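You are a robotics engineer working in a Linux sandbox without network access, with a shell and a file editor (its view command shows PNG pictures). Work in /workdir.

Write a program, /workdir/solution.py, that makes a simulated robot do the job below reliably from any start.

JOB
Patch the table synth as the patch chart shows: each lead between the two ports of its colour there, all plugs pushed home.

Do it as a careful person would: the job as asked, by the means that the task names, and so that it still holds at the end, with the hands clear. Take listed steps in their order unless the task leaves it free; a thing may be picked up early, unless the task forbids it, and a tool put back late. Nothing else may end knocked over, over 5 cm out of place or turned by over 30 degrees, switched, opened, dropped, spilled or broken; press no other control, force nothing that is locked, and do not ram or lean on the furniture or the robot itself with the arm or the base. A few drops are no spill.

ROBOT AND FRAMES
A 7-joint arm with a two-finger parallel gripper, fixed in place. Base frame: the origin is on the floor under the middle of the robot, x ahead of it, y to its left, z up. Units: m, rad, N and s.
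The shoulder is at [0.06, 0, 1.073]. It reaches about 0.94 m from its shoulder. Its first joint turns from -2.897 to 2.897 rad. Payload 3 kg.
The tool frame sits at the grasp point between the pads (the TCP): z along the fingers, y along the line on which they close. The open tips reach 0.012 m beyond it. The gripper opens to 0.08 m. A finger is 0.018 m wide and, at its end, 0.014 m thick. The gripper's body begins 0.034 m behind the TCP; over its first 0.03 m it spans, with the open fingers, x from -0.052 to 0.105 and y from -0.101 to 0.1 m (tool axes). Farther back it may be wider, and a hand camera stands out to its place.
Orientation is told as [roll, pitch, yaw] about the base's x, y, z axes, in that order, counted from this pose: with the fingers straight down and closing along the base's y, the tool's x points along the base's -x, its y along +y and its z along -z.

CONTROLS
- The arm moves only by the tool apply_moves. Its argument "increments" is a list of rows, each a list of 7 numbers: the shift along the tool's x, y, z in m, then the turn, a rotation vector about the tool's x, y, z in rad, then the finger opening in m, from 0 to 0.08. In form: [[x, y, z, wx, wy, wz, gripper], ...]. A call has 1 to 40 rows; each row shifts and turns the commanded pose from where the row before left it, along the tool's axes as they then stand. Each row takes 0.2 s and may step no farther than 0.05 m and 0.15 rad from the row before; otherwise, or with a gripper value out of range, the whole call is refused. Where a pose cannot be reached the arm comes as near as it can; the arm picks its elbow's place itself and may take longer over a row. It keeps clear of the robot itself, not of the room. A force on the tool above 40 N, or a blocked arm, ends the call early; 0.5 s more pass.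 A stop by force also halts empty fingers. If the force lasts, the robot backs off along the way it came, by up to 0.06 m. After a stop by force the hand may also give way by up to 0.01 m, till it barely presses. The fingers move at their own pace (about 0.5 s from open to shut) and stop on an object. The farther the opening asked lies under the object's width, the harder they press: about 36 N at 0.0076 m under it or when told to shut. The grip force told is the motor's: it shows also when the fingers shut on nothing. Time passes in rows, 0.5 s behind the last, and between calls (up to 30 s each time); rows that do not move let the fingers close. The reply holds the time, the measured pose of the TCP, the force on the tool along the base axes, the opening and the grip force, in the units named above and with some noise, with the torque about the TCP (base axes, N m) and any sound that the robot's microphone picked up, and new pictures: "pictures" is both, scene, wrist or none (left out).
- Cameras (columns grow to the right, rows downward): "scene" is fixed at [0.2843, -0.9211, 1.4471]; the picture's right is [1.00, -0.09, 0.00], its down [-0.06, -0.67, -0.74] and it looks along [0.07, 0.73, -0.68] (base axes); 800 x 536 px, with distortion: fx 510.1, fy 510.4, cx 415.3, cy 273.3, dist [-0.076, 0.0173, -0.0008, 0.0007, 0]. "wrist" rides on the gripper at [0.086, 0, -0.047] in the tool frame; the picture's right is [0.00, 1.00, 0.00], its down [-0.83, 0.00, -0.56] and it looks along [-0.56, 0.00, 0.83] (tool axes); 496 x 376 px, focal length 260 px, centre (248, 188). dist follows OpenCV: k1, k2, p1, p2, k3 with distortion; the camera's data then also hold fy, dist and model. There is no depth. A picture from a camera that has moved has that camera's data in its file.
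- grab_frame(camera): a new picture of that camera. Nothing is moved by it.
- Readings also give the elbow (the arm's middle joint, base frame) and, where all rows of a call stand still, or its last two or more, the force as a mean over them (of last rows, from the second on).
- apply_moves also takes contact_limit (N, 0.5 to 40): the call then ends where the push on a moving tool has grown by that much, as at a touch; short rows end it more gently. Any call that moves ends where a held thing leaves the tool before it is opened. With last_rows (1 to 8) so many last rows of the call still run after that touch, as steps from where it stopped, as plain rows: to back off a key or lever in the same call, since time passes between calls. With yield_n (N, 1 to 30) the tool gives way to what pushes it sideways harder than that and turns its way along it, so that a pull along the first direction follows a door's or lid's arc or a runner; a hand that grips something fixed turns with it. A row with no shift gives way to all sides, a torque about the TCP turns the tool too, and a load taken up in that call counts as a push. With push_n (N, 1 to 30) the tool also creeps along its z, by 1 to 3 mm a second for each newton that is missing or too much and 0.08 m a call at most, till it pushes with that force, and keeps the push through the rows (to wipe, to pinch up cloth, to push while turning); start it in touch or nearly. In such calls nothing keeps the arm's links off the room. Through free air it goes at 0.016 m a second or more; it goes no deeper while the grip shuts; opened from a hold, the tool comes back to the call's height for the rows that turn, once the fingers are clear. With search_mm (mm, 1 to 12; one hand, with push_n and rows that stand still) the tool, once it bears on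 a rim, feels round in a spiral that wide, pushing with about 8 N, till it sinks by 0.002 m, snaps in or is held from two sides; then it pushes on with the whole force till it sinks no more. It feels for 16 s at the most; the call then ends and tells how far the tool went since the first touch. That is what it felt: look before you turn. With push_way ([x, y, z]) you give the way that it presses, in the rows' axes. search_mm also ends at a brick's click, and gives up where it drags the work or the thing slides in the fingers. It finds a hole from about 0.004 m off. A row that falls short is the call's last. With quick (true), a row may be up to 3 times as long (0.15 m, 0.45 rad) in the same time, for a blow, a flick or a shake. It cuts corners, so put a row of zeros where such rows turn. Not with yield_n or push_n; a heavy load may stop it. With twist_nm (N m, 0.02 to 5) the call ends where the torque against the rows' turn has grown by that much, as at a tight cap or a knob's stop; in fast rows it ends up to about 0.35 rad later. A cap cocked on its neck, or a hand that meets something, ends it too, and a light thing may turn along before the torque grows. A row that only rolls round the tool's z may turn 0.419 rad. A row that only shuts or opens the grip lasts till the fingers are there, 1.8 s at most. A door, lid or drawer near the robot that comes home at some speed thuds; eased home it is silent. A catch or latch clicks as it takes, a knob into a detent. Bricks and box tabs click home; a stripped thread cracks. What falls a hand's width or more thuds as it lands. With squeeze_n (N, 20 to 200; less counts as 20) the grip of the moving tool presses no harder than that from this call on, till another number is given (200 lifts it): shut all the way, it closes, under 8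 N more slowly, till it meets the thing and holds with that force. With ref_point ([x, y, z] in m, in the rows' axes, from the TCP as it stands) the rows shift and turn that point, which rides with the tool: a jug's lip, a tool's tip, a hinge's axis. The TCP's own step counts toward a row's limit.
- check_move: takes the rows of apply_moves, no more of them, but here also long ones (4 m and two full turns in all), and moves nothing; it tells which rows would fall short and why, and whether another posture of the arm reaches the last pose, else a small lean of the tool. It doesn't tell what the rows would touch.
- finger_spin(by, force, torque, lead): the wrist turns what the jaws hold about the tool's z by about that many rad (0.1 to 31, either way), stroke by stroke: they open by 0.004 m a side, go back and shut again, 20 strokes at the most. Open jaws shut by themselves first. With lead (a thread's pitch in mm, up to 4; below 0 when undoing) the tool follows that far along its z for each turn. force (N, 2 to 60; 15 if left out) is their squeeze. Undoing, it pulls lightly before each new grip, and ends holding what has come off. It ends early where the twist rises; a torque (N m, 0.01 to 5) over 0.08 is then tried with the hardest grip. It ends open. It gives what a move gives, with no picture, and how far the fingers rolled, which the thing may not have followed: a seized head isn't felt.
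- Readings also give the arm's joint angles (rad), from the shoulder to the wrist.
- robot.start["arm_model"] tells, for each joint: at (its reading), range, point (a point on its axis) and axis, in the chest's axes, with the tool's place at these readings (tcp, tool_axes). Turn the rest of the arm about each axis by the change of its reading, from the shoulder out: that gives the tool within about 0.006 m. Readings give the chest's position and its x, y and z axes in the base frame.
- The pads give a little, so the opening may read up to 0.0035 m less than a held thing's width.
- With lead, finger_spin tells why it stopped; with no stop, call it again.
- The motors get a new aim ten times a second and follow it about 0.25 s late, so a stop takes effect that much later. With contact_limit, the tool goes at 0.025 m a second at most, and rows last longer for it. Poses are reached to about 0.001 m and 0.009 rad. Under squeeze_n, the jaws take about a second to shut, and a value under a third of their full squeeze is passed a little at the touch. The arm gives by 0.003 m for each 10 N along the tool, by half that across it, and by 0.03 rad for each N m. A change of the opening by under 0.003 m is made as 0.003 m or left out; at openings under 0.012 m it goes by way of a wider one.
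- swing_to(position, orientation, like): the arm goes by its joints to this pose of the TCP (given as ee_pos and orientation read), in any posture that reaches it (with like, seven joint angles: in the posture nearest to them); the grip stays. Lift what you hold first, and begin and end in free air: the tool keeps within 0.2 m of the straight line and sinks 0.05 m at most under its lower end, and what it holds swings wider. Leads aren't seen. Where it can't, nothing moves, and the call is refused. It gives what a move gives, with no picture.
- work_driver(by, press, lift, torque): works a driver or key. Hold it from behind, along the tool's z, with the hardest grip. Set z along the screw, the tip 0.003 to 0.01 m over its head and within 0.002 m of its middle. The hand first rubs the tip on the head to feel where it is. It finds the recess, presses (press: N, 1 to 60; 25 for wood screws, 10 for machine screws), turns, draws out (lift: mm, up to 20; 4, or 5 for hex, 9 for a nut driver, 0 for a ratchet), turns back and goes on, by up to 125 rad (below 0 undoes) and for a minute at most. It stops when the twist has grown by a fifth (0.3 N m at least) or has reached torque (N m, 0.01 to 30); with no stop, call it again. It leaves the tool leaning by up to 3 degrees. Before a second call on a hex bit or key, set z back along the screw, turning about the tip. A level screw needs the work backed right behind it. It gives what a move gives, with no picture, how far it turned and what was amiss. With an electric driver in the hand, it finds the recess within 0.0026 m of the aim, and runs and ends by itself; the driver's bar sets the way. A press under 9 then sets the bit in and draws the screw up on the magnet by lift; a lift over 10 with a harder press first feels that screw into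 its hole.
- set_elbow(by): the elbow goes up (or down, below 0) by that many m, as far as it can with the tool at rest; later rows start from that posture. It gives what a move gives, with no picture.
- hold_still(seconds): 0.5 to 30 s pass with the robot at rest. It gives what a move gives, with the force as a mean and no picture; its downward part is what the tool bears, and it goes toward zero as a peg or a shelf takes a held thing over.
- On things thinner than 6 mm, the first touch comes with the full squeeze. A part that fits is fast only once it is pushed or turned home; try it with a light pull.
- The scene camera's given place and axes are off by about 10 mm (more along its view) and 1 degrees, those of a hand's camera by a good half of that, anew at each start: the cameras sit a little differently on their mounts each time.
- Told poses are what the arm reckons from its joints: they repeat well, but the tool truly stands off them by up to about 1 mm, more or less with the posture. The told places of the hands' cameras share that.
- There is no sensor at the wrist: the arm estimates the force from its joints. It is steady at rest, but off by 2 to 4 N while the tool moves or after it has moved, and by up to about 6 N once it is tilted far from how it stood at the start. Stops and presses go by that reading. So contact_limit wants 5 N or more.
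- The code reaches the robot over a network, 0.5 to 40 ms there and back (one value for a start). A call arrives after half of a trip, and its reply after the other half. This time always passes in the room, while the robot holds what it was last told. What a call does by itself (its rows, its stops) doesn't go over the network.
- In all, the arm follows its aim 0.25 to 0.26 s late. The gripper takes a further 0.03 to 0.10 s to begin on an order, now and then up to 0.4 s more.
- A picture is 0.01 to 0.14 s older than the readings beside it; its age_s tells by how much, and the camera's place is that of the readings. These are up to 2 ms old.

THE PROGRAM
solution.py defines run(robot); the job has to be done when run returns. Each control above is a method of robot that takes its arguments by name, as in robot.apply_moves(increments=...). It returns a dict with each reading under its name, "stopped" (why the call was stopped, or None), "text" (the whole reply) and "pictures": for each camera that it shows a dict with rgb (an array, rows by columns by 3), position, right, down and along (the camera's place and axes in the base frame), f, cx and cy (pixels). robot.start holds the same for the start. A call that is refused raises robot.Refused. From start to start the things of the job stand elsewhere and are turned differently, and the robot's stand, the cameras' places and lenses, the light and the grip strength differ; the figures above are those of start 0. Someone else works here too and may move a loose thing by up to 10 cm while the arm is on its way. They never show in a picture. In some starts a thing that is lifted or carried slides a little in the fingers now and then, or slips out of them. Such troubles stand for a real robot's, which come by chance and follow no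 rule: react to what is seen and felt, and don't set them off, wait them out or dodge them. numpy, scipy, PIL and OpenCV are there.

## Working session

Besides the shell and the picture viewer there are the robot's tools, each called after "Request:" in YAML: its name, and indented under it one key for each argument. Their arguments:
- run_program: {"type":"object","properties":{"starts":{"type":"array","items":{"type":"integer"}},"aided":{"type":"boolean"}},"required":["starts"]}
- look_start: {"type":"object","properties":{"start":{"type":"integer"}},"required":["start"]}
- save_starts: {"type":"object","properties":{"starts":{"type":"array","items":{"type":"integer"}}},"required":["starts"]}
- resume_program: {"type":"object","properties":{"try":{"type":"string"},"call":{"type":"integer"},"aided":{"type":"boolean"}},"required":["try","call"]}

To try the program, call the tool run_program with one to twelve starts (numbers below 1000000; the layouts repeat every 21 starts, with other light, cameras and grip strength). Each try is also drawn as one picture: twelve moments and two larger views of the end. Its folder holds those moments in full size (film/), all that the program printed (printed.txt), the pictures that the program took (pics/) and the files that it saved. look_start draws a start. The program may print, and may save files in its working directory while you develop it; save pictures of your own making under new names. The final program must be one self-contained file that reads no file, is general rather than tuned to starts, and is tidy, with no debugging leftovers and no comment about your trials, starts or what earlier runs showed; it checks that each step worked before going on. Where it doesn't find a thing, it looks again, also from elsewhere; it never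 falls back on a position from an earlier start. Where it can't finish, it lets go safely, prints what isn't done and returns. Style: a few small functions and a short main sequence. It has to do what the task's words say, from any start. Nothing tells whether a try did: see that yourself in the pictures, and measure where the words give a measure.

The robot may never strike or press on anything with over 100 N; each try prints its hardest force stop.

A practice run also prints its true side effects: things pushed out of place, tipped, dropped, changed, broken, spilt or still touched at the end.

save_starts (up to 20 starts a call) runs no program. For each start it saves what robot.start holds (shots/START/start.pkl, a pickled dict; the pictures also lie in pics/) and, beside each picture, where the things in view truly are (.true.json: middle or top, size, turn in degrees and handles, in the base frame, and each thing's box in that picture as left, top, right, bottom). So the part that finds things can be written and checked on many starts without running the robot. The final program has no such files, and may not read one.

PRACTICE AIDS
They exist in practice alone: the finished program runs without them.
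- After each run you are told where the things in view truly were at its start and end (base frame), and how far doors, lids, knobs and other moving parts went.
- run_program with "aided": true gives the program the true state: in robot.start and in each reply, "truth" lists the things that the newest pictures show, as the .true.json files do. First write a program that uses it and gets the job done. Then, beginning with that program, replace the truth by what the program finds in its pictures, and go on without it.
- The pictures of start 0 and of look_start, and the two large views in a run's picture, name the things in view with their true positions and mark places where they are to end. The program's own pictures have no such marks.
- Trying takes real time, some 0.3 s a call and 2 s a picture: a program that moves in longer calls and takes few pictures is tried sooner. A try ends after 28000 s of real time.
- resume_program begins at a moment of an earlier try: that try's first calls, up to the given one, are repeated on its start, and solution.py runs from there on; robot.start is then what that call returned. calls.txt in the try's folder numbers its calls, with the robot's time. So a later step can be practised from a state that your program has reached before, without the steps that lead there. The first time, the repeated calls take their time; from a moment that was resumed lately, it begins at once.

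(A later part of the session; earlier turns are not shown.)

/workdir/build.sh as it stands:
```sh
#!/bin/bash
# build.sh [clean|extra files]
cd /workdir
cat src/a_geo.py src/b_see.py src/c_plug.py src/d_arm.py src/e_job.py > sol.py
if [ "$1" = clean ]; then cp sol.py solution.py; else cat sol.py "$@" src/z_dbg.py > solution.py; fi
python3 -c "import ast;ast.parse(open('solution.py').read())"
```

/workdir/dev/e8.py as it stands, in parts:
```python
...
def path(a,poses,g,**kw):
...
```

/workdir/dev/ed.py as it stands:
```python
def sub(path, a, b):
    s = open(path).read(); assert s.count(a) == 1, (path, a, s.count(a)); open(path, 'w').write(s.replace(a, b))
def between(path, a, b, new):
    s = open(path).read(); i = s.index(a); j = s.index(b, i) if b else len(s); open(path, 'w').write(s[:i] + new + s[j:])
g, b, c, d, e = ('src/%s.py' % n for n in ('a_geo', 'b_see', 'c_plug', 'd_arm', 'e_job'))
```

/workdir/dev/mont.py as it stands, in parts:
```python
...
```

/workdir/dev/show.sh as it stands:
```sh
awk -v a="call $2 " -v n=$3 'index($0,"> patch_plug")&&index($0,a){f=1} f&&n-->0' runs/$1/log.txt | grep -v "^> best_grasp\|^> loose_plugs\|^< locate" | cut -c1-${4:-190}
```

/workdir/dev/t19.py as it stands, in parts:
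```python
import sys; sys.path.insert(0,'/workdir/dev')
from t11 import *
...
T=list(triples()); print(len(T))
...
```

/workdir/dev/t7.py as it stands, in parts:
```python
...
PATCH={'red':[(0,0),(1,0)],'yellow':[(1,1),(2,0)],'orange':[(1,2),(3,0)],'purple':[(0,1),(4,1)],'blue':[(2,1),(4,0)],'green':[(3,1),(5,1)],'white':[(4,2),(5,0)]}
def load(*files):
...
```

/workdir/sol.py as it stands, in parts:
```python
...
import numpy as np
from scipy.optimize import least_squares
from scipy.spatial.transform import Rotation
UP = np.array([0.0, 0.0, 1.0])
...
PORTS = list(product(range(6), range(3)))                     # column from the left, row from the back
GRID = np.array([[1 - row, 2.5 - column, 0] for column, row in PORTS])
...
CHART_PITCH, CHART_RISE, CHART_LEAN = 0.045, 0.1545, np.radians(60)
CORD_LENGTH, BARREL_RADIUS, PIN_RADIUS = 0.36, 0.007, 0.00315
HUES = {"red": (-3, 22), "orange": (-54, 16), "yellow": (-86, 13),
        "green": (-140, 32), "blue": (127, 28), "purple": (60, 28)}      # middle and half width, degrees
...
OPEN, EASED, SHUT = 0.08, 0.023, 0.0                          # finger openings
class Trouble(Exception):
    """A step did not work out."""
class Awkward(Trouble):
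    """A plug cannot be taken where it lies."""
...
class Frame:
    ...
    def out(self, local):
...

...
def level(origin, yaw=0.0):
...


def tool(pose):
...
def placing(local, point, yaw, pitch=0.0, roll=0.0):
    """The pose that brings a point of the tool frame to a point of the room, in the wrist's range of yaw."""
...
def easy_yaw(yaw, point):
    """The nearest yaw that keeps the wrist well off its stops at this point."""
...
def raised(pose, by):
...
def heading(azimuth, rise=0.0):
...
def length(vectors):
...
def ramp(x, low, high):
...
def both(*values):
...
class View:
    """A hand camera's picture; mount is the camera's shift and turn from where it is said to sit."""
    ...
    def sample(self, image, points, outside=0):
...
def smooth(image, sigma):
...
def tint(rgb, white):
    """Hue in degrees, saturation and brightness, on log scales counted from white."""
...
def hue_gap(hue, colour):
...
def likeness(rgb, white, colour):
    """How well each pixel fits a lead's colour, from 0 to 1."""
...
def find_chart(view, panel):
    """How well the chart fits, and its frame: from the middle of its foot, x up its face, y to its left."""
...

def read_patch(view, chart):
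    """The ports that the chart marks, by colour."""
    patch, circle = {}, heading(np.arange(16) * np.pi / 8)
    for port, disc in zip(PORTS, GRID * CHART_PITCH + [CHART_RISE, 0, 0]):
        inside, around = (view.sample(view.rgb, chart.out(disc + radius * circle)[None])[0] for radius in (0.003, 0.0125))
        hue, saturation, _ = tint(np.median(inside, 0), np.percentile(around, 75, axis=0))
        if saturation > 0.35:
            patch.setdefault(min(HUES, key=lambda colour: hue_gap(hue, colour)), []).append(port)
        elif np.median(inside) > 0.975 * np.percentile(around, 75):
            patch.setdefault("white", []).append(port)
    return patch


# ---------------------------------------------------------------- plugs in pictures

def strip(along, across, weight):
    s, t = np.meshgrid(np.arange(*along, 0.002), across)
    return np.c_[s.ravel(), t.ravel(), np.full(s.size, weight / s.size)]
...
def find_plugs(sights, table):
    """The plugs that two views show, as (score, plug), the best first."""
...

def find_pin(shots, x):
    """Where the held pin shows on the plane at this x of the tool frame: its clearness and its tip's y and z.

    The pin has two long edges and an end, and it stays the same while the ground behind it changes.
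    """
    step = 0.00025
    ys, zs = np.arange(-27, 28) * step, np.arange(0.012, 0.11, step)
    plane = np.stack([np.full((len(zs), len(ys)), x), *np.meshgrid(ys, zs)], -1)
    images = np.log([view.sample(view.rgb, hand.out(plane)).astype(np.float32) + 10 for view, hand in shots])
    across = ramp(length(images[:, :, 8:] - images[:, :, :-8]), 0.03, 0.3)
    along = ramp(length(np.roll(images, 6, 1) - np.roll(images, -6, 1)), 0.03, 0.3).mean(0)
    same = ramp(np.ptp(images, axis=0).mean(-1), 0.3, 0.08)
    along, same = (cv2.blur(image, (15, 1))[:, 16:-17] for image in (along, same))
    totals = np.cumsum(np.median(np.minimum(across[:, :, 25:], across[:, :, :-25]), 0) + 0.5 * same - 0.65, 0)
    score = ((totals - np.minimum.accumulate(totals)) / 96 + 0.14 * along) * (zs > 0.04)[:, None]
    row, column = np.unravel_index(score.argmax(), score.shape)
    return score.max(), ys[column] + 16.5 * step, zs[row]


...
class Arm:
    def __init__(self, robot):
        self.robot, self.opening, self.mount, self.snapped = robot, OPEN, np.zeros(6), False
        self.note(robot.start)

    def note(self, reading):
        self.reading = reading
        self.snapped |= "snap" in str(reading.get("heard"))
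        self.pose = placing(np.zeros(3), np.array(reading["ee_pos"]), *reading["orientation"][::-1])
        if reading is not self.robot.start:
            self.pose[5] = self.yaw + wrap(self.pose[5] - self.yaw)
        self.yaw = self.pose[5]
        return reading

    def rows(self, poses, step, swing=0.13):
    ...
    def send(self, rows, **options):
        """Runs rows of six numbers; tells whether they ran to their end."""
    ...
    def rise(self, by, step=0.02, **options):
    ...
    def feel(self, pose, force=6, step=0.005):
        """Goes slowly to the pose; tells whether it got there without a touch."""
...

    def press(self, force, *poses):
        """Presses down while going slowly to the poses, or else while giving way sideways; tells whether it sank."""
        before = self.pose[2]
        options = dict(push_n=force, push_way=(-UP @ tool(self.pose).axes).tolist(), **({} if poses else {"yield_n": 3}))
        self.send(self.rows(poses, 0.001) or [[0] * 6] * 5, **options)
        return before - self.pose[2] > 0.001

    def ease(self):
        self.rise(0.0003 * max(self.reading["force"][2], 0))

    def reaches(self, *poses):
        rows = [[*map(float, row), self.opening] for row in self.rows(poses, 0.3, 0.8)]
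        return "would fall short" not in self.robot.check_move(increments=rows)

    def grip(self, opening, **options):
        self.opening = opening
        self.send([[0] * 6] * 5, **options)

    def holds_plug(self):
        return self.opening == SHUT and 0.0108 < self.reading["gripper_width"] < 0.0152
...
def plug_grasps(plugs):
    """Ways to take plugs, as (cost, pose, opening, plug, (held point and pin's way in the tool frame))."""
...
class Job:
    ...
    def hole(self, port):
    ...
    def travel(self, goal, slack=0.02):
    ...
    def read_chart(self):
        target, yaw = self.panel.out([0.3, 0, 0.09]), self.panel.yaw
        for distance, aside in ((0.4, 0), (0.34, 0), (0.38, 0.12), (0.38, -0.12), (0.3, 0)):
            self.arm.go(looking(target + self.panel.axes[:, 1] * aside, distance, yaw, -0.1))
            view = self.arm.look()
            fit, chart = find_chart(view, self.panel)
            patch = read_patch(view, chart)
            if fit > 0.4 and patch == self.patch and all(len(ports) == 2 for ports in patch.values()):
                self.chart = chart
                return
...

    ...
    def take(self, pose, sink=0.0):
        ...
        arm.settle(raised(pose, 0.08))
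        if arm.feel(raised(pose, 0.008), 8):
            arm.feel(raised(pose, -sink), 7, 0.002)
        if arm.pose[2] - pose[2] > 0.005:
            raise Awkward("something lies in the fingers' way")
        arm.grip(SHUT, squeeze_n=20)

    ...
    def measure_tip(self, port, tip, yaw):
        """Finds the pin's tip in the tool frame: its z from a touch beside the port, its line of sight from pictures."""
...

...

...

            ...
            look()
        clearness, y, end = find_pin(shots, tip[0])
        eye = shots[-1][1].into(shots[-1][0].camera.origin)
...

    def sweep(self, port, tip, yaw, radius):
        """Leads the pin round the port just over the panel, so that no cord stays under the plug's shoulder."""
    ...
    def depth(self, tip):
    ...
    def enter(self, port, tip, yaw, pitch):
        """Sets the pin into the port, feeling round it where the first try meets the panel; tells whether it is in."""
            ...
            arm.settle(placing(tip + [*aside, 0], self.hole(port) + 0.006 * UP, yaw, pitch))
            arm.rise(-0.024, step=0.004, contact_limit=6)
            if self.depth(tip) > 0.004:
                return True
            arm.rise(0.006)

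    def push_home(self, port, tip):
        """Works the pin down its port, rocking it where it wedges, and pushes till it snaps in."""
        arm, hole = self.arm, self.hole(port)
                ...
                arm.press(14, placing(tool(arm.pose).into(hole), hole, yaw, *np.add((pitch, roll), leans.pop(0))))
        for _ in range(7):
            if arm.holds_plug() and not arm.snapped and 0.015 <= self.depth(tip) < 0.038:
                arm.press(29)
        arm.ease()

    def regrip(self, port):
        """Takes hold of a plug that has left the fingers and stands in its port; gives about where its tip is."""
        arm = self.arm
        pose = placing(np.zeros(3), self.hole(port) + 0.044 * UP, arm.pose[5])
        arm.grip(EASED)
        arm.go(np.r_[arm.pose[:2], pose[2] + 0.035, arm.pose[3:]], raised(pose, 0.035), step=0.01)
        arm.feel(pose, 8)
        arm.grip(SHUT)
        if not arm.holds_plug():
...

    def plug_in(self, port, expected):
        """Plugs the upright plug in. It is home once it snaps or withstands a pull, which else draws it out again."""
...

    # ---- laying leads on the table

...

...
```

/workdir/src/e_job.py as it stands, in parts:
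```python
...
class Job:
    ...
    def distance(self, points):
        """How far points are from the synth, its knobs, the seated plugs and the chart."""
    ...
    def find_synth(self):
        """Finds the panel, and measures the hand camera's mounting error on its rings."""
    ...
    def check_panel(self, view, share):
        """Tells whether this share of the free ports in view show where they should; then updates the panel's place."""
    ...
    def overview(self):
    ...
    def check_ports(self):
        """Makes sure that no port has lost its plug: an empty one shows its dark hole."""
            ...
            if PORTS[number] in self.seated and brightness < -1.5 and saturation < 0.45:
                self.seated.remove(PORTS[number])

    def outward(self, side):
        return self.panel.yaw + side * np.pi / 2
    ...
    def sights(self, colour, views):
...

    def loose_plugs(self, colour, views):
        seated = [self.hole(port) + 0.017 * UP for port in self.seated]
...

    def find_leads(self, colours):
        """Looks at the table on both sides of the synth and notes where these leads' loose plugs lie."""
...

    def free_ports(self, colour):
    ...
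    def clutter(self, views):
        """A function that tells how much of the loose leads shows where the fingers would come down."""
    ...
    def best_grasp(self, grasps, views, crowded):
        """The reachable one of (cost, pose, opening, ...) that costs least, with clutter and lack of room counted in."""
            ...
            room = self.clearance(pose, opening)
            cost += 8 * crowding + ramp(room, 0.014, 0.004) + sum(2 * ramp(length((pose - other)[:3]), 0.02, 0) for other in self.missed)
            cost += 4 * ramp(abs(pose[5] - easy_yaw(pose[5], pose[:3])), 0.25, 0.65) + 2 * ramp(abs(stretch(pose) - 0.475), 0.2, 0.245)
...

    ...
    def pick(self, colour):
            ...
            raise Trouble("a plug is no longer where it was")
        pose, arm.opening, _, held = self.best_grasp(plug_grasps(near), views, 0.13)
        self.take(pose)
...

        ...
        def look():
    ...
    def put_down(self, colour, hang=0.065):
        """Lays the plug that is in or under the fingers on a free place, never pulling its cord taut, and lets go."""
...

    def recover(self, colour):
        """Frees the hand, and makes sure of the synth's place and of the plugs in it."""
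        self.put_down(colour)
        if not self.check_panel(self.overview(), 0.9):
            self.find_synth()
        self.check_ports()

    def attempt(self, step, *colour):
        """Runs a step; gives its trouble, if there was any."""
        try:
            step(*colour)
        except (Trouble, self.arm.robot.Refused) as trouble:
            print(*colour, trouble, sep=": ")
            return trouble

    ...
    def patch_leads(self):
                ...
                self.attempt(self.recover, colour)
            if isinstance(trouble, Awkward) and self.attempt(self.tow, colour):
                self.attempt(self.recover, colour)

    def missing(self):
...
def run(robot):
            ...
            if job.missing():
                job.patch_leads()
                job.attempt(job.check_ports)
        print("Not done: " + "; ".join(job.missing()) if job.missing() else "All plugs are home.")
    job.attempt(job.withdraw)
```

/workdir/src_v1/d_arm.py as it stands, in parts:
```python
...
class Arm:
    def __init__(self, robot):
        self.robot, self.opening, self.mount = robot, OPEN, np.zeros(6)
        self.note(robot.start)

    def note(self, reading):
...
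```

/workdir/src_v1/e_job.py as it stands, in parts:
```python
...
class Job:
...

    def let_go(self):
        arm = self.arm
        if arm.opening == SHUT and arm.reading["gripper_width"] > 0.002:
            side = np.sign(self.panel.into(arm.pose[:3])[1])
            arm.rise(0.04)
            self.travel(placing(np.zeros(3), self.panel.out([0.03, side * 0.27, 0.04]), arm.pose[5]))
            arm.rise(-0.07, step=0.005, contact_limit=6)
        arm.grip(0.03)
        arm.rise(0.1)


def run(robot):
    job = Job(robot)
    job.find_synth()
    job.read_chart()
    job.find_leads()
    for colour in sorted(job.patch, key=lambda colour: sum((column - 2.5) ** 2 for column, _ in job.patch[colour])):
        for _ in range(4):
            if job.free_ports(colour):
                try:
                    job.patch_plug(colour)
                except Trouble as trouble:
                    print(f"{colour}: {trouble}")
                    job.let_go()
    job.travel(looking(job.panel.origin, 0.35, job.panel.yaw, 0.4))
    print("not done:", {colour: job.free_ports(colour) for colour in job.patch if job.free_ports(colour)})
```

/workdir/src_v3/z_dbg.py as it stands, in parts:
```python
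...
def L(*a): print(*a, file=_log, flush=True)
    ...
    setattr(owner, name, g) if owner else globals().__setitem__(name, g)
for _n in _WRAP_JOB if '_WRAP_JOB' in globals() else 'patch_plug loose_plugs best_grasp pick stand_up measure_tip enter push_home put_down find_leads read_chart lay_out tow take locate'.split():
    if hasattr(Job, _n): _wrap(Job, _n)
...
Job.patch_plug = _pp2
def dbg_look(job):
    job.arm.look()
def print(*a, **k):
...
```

```bash
cd /workdir && cp -r src src_v4 && cat > /tmp/ed3.py <<'EOF'
import sys; sys.path.insert(0,'dev')
from ed import *
# chart
sub(g,'from scipy.optimize import least_squares','from scipy.optimize import least_squares, linear_sum_assignment')
between(b,'def read_patch(view, chart):',None,'''def read_patch(view, chart):
    """The two ports that the chart marks in each colour, and how well the least clear mark fits, from 0 to 1."""
    radii, fits = np.array([0.002, 0.003, 0.006, 0.007, 0.008, 0.0125]), []
    for disc in GRID * CHART_PITCH + [CHART_RISE, 0, 0]:
        circles = view.sample(view.rgb, chart.out(disc + radii[:, None, None] * heading(np.arange(16) * np.pi / 8)))
        inside, paper = np.median(circles[:2], (0, 1)), np.percentile(circles[-1], 75, axis=0)
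        hue, saturation, _ = tint(inside, paper)
        outlined = 1 - np.median(circles[2:-1].mean(-1).min(0)) / (inside.mean() + 1)
        coloured = ramp(saturation, 0.2, 0.45)
        fits.append([coloured * (1 - hue_gap(hue, colour) / 90) for colour in HUES] + [(1 - coloured) * ramp(outlined, 0, 0.15)])
    fits = np.repeat(np.transpose(fits), 2, 0)
    marks, discs = linear_sum_assignment(fits, maximize=True)
    patch = {colour: sorted(PORTS[disc] for disc in pair) for colour, pair in zip([*HUES, "white"], discs.reshape(-1, 2))}
    return patch, fits[marks, discs].min()


''')
sub(e,'''            patch = read_patch(view, chart)
            if fit > 0.4 and patch == self.patch and all(len(ports) == 2 for ports in patch.values()):''','''            patch, clearness = read_patch(view, chart)
            if fit > 0.4 and clearness > 0.4 and patch == self.patch:''')
# pin
sub(c,'''def find_pin(shots, x):
    """Where the held pin shows on the plane at this x of the tool frame: its clearness and its tip's y and z.
''','''def find_pin(shots, x, z):
    """Where the held pin shows near this z on the plane at this x of the tool frame: its clearness and its end's y and z.
''')
sub(c,'''    score = ((totals - np.minimum.accumulate(totals)) / 96 + 0.14 * along) * (zs > 0.04)[:, None]''','''    score = (totals - np.minimum.accumulate(totals)) / 96 + 0.14 * along - ((zs[:, None] - z) / 0.035) ** 2''')
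sub(e,'find_pin(shots, tip[0])','find_pin(shots, tip[0], tip[2] + 0.0016)')
# arm
sub(d,'''self.robot, self.opening, self.mount, self.snapped = robot, OPEN, np.zeros(6), False
''','''self.robot, self.opening, self.mount = robot, OPEN, np.zeros(6)
        self.snapped, self.pops = False, 0                    # a plug snaps as it goes home and pops as it comes out
''')
sub(d,'''        self.snapped |= "snap" in str(reading.get("heard"))
''','''        self.snapped |= "snap" in str(reading.get("heard"))
        self.pops += str(reading.get("heard")).count("pop")
''')
between(d,'    def press(self','    def reaches','''    def press(self, force, *poses):
        """Presses down (or pulls up) while going slowly to the poses, or else giving way sideways; tells whether it sank."""
        before, way = self.pose[2], -np.sign(force) * UP @ tool(self.pose).axes
        options = dict(push_n=abs(force), push_way=way.tolist(), **({} if poses else {"yield_n": 3}))
        self.send(self.rows(poses, 0.001) or [[0] * 6] * 5, **options)
        return before - self.pose[2] > 0.001

    def ease(self):
        """Stops pressing or pulling."""
        self.rise(0.0003 * self.reading["force"][2])

    def lift_off(self):
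        """Rises just clear of what the fingers bear on, so that they do not scrape as they shut."""
        clear = self.pose[2] + 0.0005
        for _ in range(8):
            if self.pose[2] < clear:
                self.rise(0.0008)

''')
sub(e,'''        if arm.feel(raised(pose, 0.008), 8):
            arm.feel(raised(pose, -sink), 7, 0.002)
        if arm.pose[2] - pose[2] > 0.005:
            raise Awkward("something lies in the fingers' way")
''','''        if not (arm.feel(raised(pose, 0.008), 8) and arm.feel(raised(pose, -sink), 7, 0.002)):
            if arm.pose[2] - pose[2] > 0.005:
                raise Awkward("something lies in the fingers' way")
            arm.lift_off()
''')
sub(e,'''            arm.rise(-0.024, step=0.004, contact_limit=6)
            if self.depth(tip) > 0.004:
                return True
            arm.rise(0.006)
''','''            arm.rise(-0.024, step=0.004, contact_limit=6)
            if self.depth(tip) < 0.004:
                arm.press(10)
            if self.depth(tip) > 0.004:
                return True
            arm.rise(0.01)
''')
sub(e,'''        for _ in range(7):
            if arm.holds_plug() and not arm.snapped and 0.015 <= self.depth(tip) < 0.038:
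                arm.press(29)
        arm.ease()
''','''        for _ in range(7):
            if arm.holds_plug() and not arm.snapped and 0.015 <= self.depth(tip) < 0.038:
                arm.press(29)
        arm.ease()

    def pull_out(self, tip):
        """Draws a plug out of its port with a light pull; tells whether it came."""
        for force in (10, 10, 14, 14, 18, 18):
            if self.depth(tip) > 0:
                self.arm.press(-force)
        self.arm.ease()
        return self.depth(tip) < 0.025
''')
between(e,'    def plug_in(self','    # ---- laying','''    def let_go(self):
        self.arm.grip(EASED)
        self.arm.rise(0.08)

    def plug_in(self, port, expected):
        """Plugs the upright plug in. It is home once it snaps or withstands a pull, which else draws it out again."""
        arm = self.arm
        arm.snapped, yaw = False, easy_yaw(arm.pose[5], self.hole(port))
        for radius in (0.011, 0.018, 0.024):
            tip = self.measure_tip(port, expected, yaw)
            self.sweep(port, tip, yaw, radius)
            if not self.enter(port, tip, yaw, np.clip((expected[0] - tip[0]) / tip[2], -0.15, 0.15)):
                continue
            self.push_home(port, tip)
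            if not arm.snapped and not arm.holds_plug():
                tip = expected = self.regrip(port)
                self.push_home(port, tip)
            if arm.snapped or not self.pull_out(tip):
                self.seated.append(port)
                return self.let_go()
        raise Trouble("a plug does not go home")

    def press_again(self, port):
        """Makes sure by touch that a port holds its plug, and that this is home."""
        self.seated.remove(port)
        self.arm.opening, self.arm.snapped = EASED, False
        self.travel(placing(np.zeros(3), self.hole(port) + 0.1 * UP, easy_yaw(self.panel.yaw, self.hole(port))))
        self.push_home(port, self.regrip(port))
        self.seated.append(port)
        self.let_go()

''')
EOF
python3 /tmp/ed3.py; ./build.sh; cat > dev/t17.py <<'EOF'
import sys,glob,pickle; sys.path.insert(0,'/workdir/dev')
from t7 import *
import sol
for f in sorted(glob.glob('runs/*/*read_chart.pkl')):
    p=pickle.load(open(f,'rb'))
    if not p.get('panel'): continue
    v=View(p,p['mount']); fit,chart=find_chart(v,level(*p['panel']))
    patch,cl=read_patch(v,chart); o=[]
    radii=np.array([0.002, 0.003, 0.006, 0.007, 0.008, 0.0125])
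    for port in [(4,2),(5,0),(0,2),(2,2),(3,2),(5,2)]:
        disc=GRID[PORTS.index(port)] * CHART_PITCH + [CHART_RISE, 0, 0]
        circles = v.sample(v.rgb, chart.out(disc + radii[:, None, None] * heading(np.arange(16) * np.pi / 8)))
        inside = np.median(circles[:2], (0, 1)); o.append(1 - np.median(circles[2:-1].mean(-1).min(0)) / (inside.mean() + 1))
    print(f[5:-15],patch==PATCH,round(cl,2),np.round(o[:2],2),round(max(o[2:]),2),end=' | ')
EOF
python3 dev/t17.py
```

```text
016_start0/005 True 0.89 [0.17 0.17] 0.01 | 016_start0/006 True 0.88 [0.17 0.18] 0.01 | 016_start0/007 True 0.86 [0.16 0.15] 0.01 | 016_start0/008 True 0.89 [0.16 0.15] 0.01 | 016_start0/009 True 0.9 [0.22 0.21] 0.02 | 016_start1/005 True 0.94 [0.18 0.2 ] -0.01 | 016_start1/006 True 0.95 [0.22 0.23] 0.01 | 016_start2/005 True 0.94 [0.2 0.2] 0.01 | 016_start2/006 True 0.95 [0.22 0.23] 0.01 | 016_start3/005 True 0.96 [0.23 0.26] 0.01 | 016_start3/006 True 0.95 [0.25 0.24] 0.01 | 019_start0/005 True 0.88 [0.19 0.16] 0.01 | 019_start0/006 True 0.87 [0.18 0.16] 0.02 | 019_start14/005 True 0.95 [0.29 0.17] 0.02 | 019_start14/006 True 0.97 [0.31 0.29] 0.03 | 019_start5/005 True 0.97 [0.24 0.24] 0.01 | 019_start5/006 True 0.97 [0.23 0.23] 0.01 | 019_start9/005 True 0.93 [0.25 0.28] 0.01 | 019_start9/006 True 0.91 [0.28 0.26] 0.02 | 022_start0/005 True 0.9 [0.16 0.17] 0.01 | 022_start0/006 True 0.88 [0.19 0.14] 0.01 | 022_start14/005 True 0.96 [0.38 0.3 ] 0.03 | 022_start14/006 True 0.96 [0.33 0.22] 0.03 | 022_start5/005 True 0.97 [0.23 0.25] 0.0 | 022_start5/006 True 0.97 [0.22 0.26] 0.02 | 022_start9/005 True 0.92 [0.28 0.31] 0.02 | 022_start9/006 True 0.91 [0.3  0.26] 0.02 | 023_start0/005 True 0.9 [0.22 0.17] 0.01 | 023_start0/006 True 0.88 [0.17 0.17] 0.01 | 023_start10/005 True 0.94 [0.29 0.29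] 0.02 | 023_start10/006 True 0.95 [0.3  0.25] 0.03 | 023_start5/005 True 0.96 [0.23 0.25] 0.01 | 023_start5/006 True 0.97 [0.23 0.23] 0.02 | 023_start9/005 True 0.93 [0.26 0.23] 0.01 | 023_start9/006 True 0.91 [0.27 0.25] 0.02 | 024_start133/005 True 0.94 [0.26 0.3 ] 0.01 | 024_start133/006 True 0.93 [0.26 0.25] 0.01 | 024_start22/005 True 0.94 [0.33 0.25] 0.02 | 024_start22/006 True 0.92 [0.29 0.22] 0.02 | 024_start66/005 True 0.95 [0.23 0.26] 0.01 | 024_start66/006 True 0.96 [0.23 0.27] 0.01 | 024_start88/005 True 0.92 [0.26 0.23] 0.01 | 024_start88/006 True 0.95 [0.27 0.26] 0.02 | 025_start44/005 True 0.98 [0.39 0.38] 0.04 | 025_start44/006 True 0.97 [0.34 0.29] 0.02 | 025_start48/007 True 0.98 [0.27 0.21] 0.04 | 025_start48/008 True 0.98 [0.3  0.26] 0.03 | 025_start50/005 True 0.94 [0.31 0.29] 0.02 | 025_start50/006 True 0.96 [0.33 0.25] 0.03 | 025_start53/005 True 0.91 [0.17 0.17] 0.0 | 025_start53/006 True 0.89 [0.2 0.2] 0.01 | 025_start53/007 True 0.87 [0.21 0.21] 0.01 | 
```

```bash
cd /workdir && bash dev/show.sh 025_start44 283 34 200 | tail -26; R=runs/025_start44; python3 dev/mont.py v/a.png 4 1 $R/05[7-9]_*.pkl $R/06[0-2]_*.pkl $R/065_*.pkl $R/068_*.pkl
```

```text
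> locate [white] call 283 t 546.8 q [0.293, -0.021, -0.056, 2.306, 0.154, 1.234, 0.314]
> find_leads [[white]] call 283 t 546.8 q [0.293, -0.021, -0.056, 2.306, 0.154, 1.234, 0.314]
  pic 057_find_leads
  pic 058_find_leads
< loose_plugs [[0.5228, [0.3404 0.6089 0.8194 0.6935 0.4652]]] cpu 1.7
  pic 059_find_leads
  pic 060_find_leads
< loose_plugs [[0.5566, [ 0.6717 -0.4527  0.7354 -0.1332  0.    ]]] cpu 1.8
  pic 061_locate
  pic 062_locate
< loose_plugs [[0.4128, [ 0.7005 -0.1201  0.686   7.7886 -0.7576]]] cpu 1.5
! best_grasp: there is no room for the fingers
! pick: there is no room for the fingers
! patch_plug: there is no room for the fingers
white there is no room for the fingers
> put_down [white] call 295 t 575.0 q [-0.756, 0.539, 0.047, 1.838, -0.443, 0.239, -2.604]
  pic 063_
  pic 064_
> tow [white] call 301 t 590.8 q [-0.005, -0.023, 0.239, 2.307, 0.168, 1.23, 0.305]
  pic 065_tow
  pic 066_tow
  pic 067_tow
< best_grasp [[ 0.5471 -0.1959  0.7419  0.      0.      0.8749], 0.0140, 0.2336] cpu 0.3
> take [[ 0.5471 -0.1959  0.7419  0.      0.      0.8749], 0.0050] call 308 t 599.1 q [0.002, 0.407, -0.18, 1.765, 0.264, 1.016, 1.3]
   314 {'contact_limit': 7} [0.5479, -0.1961, 0.7424] [0.002, 0.0, 0.876] F [-1.4, -2.3, 2.1] 0.0141  stopped in row 7: the force on the tool changed by as much as was asked; th
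> put_down [white, 0.2336] call 315 t 618.5 q [-0.351, 0.586, -0.024, 2.25, 0.047, 0.307, -1.292]
```

View /workdir/v/a.png

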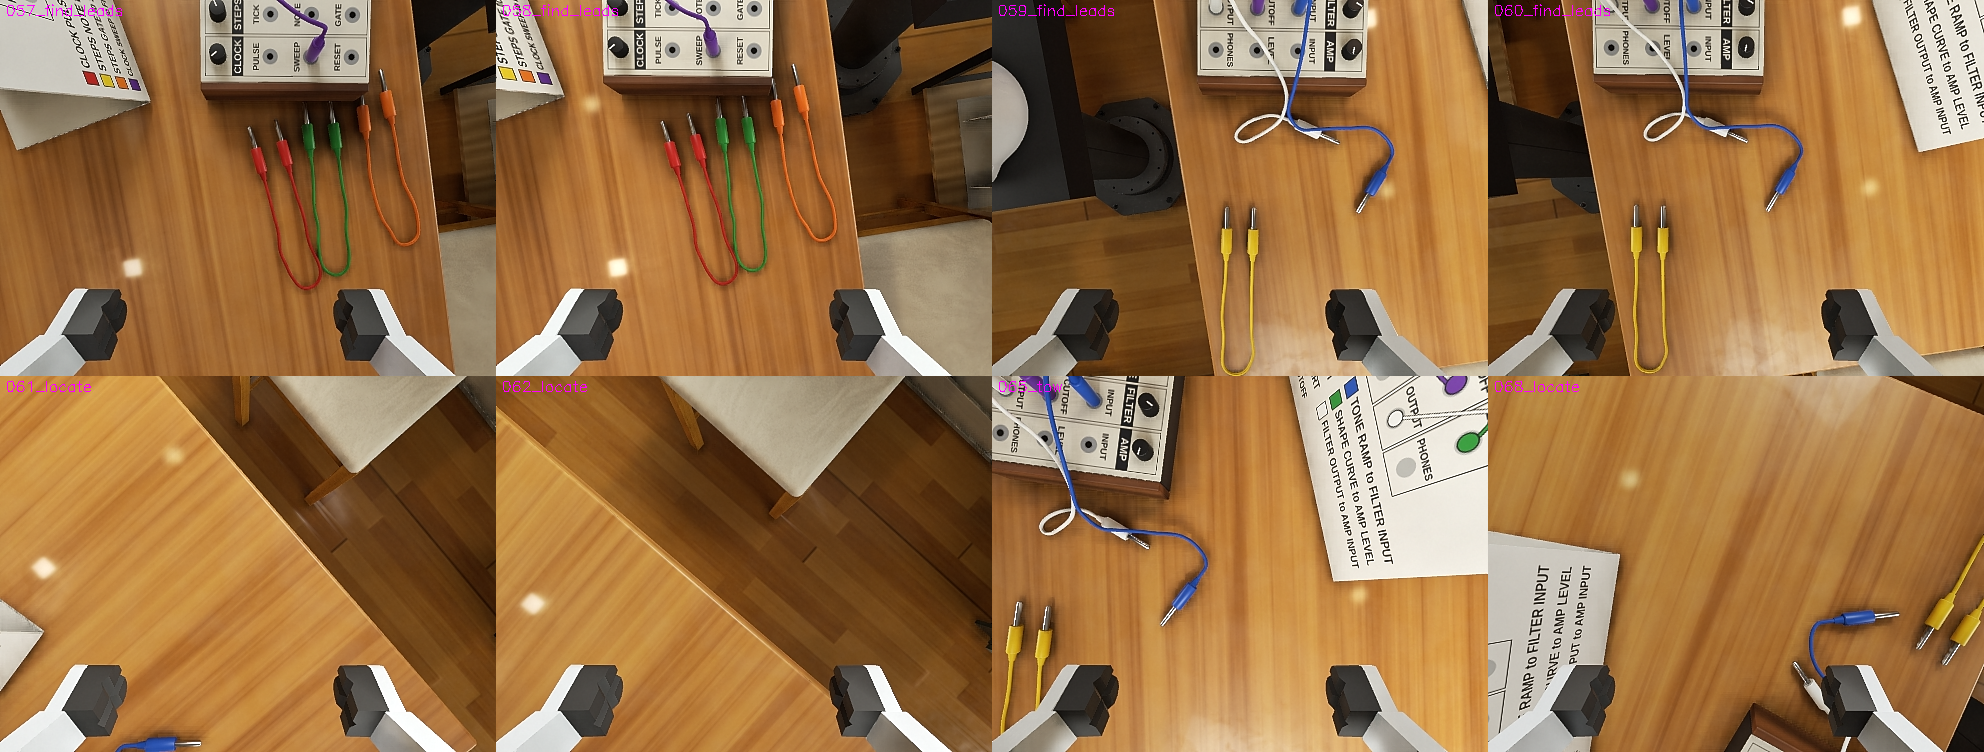

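```bash
cd /workdir && cat > dev/t20.py <<'EOF'
import sys,glob,pickle,re; sys.path.insert(0,'/workdir/dev')
from t7 import *
num=lambda s:[float(x) for x in re.findall(r'-?\d+\.\d*(?:e-?\d+)?',s)]
def takes(pattern):
    for d in sorted(glob.glob(pattern)):
        pics=[]; cur=None
        for l in open(d+'/log.txt'):
            if l.startswith('  pic'): pics.append(d+'/'+l.split()[1]+'.pkl')
            elif l.startswith('< best_grasp'): bg=num(l)
            elif l.startswith('> take') and pics[-1].endswith('pick.pkl'): cur=dict(pics=pics[-2:],pose=np.array(bg[:6]),op=bg[6],plug=np.array(bg[7:12]),stop=0)
            elif cur and 'contact_limit' in l and 'stopped' in l: cur['stop']=num(l)[2]-cur['pose'][2]
            elif cur and (l.startswith('< pick') or l.startswith('! pick')): yield cur; cur=None
def grey(view,white,size):
    _,s,b=tint(smooth(view.rgb,0.6),white)
    return ramp(cv2.morphologyEx(s,cv2.MORPH_BLACKHAT,np.ones((size,size),np.uint8)),0.12,0.3)*ramp(s,0.5,0.3)
if __name__=='__main__':
  for t in takes('runs/02[35]_*'):
    j,V,ps=load(*t['pics']); pose,op=t['pose'],t['op']
    old=j.clutter(V)(pose,op)
    tips = np.array(list(product(np.linspace(-0.009, 0.009, 7), both(*op / 2 + np.linspace(0.001, 0.015, 7)), [0.005])))
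    new=np.min([v.sample(np.float32(np.max([likeness(v.rgb,j.white,c) for c in HUES]+[grey(v,j.white,45)],0)),tool(pose).out(tips)[None]) for v in V],0).mean()
    if max(old,new)>0.004 or t['stop']: print(t['pics'][1][5:-9],ps[0]['colour'],'stop %.1f old %.3f new %.3f'%(t['stop']*1000,old,new))
EOF
python3 dev/t20.py
```

```text
023_start0/014 None stop 0.0 old 0.001 new 0.027
023_start0/039 blue stop 3.8 old 0.071 new 0.094
023_start10/014 purple stop 0.0 old 0.003 new 0.074
023_start10/021 purple stop 0.0 old 0.013 new 0.013
023_start5/014 green stop 8.5 old 0.113 new 0.113
023_start5/022 green stop 0.0 old 0.012 new 0.012
023_start5/036 green stop 0.0 old 0.019 new 0.019
023_start9/025 red stop 7.5 old 0.088 new 0.088
025_start44/014 purple stop 0.0 old 0.016 new 0.018
025_start44/078 white stop 0.0 old 0.006 new 0.006
025_start44/092 red stop 0.0 old 0.025 new 0.025
025_start44/120 yellow stop 0.0 old 0.009 new 0.009
025_start48/016 red stop 11.3 old 0.110 new 0.110
025_start48/032 blue stop 8.9 old 0.095 new 0.099
025_start48/041 blue stop 11.6 old 0.090 new 0.090
025_start48/050 blue stop 0.0 old 0.082 new 0.082
025_start48/064 yellow stop 0.0 old 0.015 new 0.015
025_start48/071 yellow stop 5.2 old 0.093 new 0.123
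025_start48/080 yellow stop 3.5 old 0.075 new 0.075
025_start48/094 red stop 3.4 old 0.010 new 0.010
025_start48/132 white stop 0.0 old 0.004 new 0.004
025_start50/028 purple stop 0.0 old 0.000 new 0.006
025_start50/063 red stop 0.0 old 0.005 new 0.005
025_start50/105 yellow stop 0.0 old 0.011 new 0.011
025_start53/015 purple stop 0.0 old 0.000 new 0.013
025_start53/022 purple stop 0.0 old 0.037 new 0.041
025_start53/029 blue stop 0.0 old 0.004 new 0.006
025_start53/036 blue stop 0.0 old 0.145 new 0.156
025_start53/043 red stop 0.0 old 0.005 new 0.005
025_start53/084 orange stop 8.8 old 0.221 new 0.238
025_start53/097 orange stop 0.0 old 0.014 new 0.014
025_start53/111 green stop 2.6 old 0.080 new 0.091
```

```bash
cd /workdir && cat > /tmp/ed4.py <<'EOF'
import sys; sys.path.insert(0,'dev')
from ed import *
sub(e,'cost += 8 * crowding +','cost += 14 * crowding +')
sub(e,'held = self.best_grasp(plug_grasps(near), views, 0.13)','held = self.best_grasp(plug_grasps(near), views, 0.087)')
between(e,'    def loose_plugs(self','    def find_leads','''    def may_lie(self, colour, point):
        """Whether a loose plug of this lead can be at this point."""
        gaps = {port: length(point - self.hole(port) - 0.017 * UP) for port in self.seated}
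        return (self.distance(point) > 0 and point[2] > self.table - 0.005 and length(point - self.panel.origin) < 0.55
                and all(0.02 < gap < (CORD_LENGTH + 0.05 if port in self.patch[colour] else 1) for port, gap in gaps.items()))

    def loose_plugs(self, colour, views):
        found = [fit for fit in find_plugs(self.sights(colour, views), self.table) if self.may_lie(colour, fit[1][:3])]
        return [(score, plug) for score, plug in found[:len(self.free_ports(colour))] if score > 0.75 * found[0][0]]

''')
sub(e,'''                self.seated.remove(PORTS[number])
''','''                self.seated.remove(PORTS[number])
                self.arm.pops = max(self.arm.pops - 1, 0)
''')
between(e,'    def recover(self','    def attempt','''    def recover(self, colour):
        """Frees the hand, and makes sure of where the synth and the plugs are."""
        self.put_down(colour)
        if not self.check_panel(self.overview(), 0.9):
            self.find_synth()
        self.check_ports()
        self.find_leads(list(filter(self.free_ports, self.patch)))

''')
sub(e,'''            if isinstance(trouble, Awkward) and self.attempt(self.tow, colour):
                self.attempt(self.recover, colour)
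''','''            if isinstance(trouble, Awkward):
                self.attempt(self.tow, colour)
                self.attempt(self.recover, colour)

    def verify(self):
        """Looks for empty ports; if a plug was heard to come out but none is missing, presses them all again."""
        self.attempt(self.check_ports)
        for port in list(self.seated) if self.arm.pops else []:
            if self.attempt(self.press_again, port):
                self.attempt(self.let_go)
        self.arm.pops = 0
''')
sub(e,'''                job.patch_leads()
                job.attempt(job.check_ports)
''','''                job.patch_leads()
                job.verify()
''')
sub(e,'''    def attempt(self, step, *colour):
        """Runs a step; gives its trouble, if there was any."""
        try:
            step(*colour)
        except (Trouble, self.arm.robot.Refused) as trouble:
            print(*colour, trouble, sep=": ")''','''    def attempt(self, step, *subject):
        """Runs a step; gives its trouble, if there was any."""
        try:
            step(*subject)
        except (Trouble, self.arm.robot.Refused) as trouble:
            print(*subject, trouble, sep=": ")''')
z='src/z_dbg.py'
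sub(z,"lay_out tow take locate'","lay_out tow take locate pull_out press_again regrip recover check_ports find_synth'")
sub(z,"def dbg_look(job):","""_ly = Job.laying
def _ly2(s, port, spot, *a): L('  landing', port, spot); return _ly(s, port, spot, *a)
Job.laying = _ly2
def dbg_look(job):""")
EOF
python3 /tmp/ed4.py; cat > dev/mkres.py <<'EOF'
# mkres.py PKL BODYFILE -> dev/xr.py : restores the job's state from a picture's record and runs body(job)
import sys,pickle,numpy as np
p=pickle.load(open(sys.argv[1],'rb')); T=lambda a: 'np.array(%r)'%np.asarray(a).tolist()
open('dev/xr.py','w').write(f'''

def run(robot):
    job = Job(robot)
    job.panel = level({T(p['panel'][0])}, {float(p['panel'][1])!r}); job.chart = Frame({T(p['chart'][0])}, {T(p['chart'][1])})
    job.white = {T(p['white'])}; job.seated = {list(p['seated'])!r}; job.arm.mount = {T(p['mount'])}
    job.patch = {{'red':[(0,0),(1,0)],'yellow':[(1,1),(2,0)],'orange':[(1,2),(3,0)],'purple':[(0,1),(4,1)],'blue':[(2,1),(4,0)],'green':[(3,1),(5,1)],'white':[(4,2),(5,0)]}}
    job.loose = {{c: [] for c in job.patch}}; job.lanes = np.array([[-0.08, 0.25, 0], [0.17, 0.25, 0], [-0.08, -0.25, 0], [0.17, -0.25, 0]])
    body(job)

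'''+open(sys.argv[2]).read())
EOF
cat > dev/b1.py <<'EOF'
def body(job):
    arm = job.arm; arm.opening = SHUT; _S['colour'] = 'green'
    port, tip, yaw, expected = (3, 1), np.array([-0.0063, -0.0004, 0.0616]), -0.8590, np.array([-0.0059, 0, 0.0593])
    job.sweep(port, tip, yaw, 0.011); arm.look()
    job.enter(port, tip, yaw, 0.0067); arm.look()
    job.push_home(port, tip); arm.look()
    if not arm.snapped:
        job.pull_out(tip); arm.look()
        for radius in (0.018, 0.024):
            tip = job.measure_tip(port, expected, yaw)
            job.sweep(port, tip, yaw, radius); arm.look()
            if job.enter(port, tip, yaw, np.clip((expected[0] - tip[0]) / tip[2], -0.15, 0.15)):
                arm.look(); job.push_home(port, tip); arm.look()
                if arm.snapped: break
                job.pull_out(tip)
    if arm.snapped:
        L('PULL TEST'); out = job.pull_out(tip); arm.look()
        if out: job.plug_in(port, expected)
        else: job.seated.append(port); job.let_go()
    arm.pops = 1
    job.verify(); job.overview()
EOF
python3 dev/mkres.py runs/025_start53/114_measure_tip.pkl dev/b1.py; ./build.sh dev/xr.py
```

```text
(no output)
```

Request:
resume_program:
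  try: "025_start53"
  call: 631
  aided: true

```text
start 53: the program ran to its end; ended at 1721 s after 346 calls; force stops 4, the hardest at 48 N; side effects: none; picture: runs/026_start53/film.png
truly, at the start (base frame, m): red lead middle [0.241, 0.514, 0.733]; red plug middle [0.31, 0.412, 0.737], turned 59.0 degrees; red plug middle [0.336, 0.437, 0.737], turned 57.0 degrees; yellow lead middle [0.623, -0.106, 0.733]; yellow plug middle [0.549, -0.008, 0.737], turned -159.0 degrees; yellow plug middle [0.581, 0.009, 0.737], turned 78.0 degrees; orange lead middle [0.133, 0.388, 0.733]; orange plug middle [0.214, 0.295, 0.737], turned -141.0 degrees; orange plug middle [0.237, 0.323, 0.737], turned -165.0 degrees; purple lead middle [0.803, 0.061, 0.733]; purple plug middle [0.701, 0.129, 0.737], turned -140.0 degrees; purple plug middle [0.725, 0.156, 0.737], turned 97.0 degrees; blue lead middle [0.326, 0.603, 0.733]; blue plug middle [0.369, 0.487, 0.737], turned 45.0 degrees; blue plug middle [0.401, 0.505, 0.737], turned -164.0 degrees; green lead middle [0.176, 0.489, 0.733]
truly, at the end (base frame, m): red lead middle [0.33, 0.292, 0.791]; red plug middle [0.399, 0.269, 0.781], turned -58.0 degrees; red plug middle [0.368, 0.305, 0.781], turned 28.0 degrees; yellow lead middle [0.374, 0.288, 0.793]; yellow plug middle [0.43, 0.232, 0.781], turned -169.0 degrees; yellow plug middle [0.363, 0.238, 0.781], turned 102.0 degrees; orange lead middle [0.409, 0.153, 0.811]; orange plug middle [0.326, 0.207, 0.781], turned 103.0 degrees; orange plug middle [0.461, 0.196, 0.781], turned 121.0 degrees; purple lead middle [0.415, 0.198, 0.806]; purple plug middle [0.456, 0.128, 0.781], turned -24.0 degrees; purple plug middle [0.331, 0.274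, 0.781], turned -78.0 degrees; blue lead middle [0.435, 0.19, 0.81]; blue plug middle [0.493, 0.159, 0.781], turned 140.0 degrees; blue plug middle [0.403, 0.252, 0.781], turned -107.0 degrees; green lead middle [0.498, 0.165, 0.812]
```

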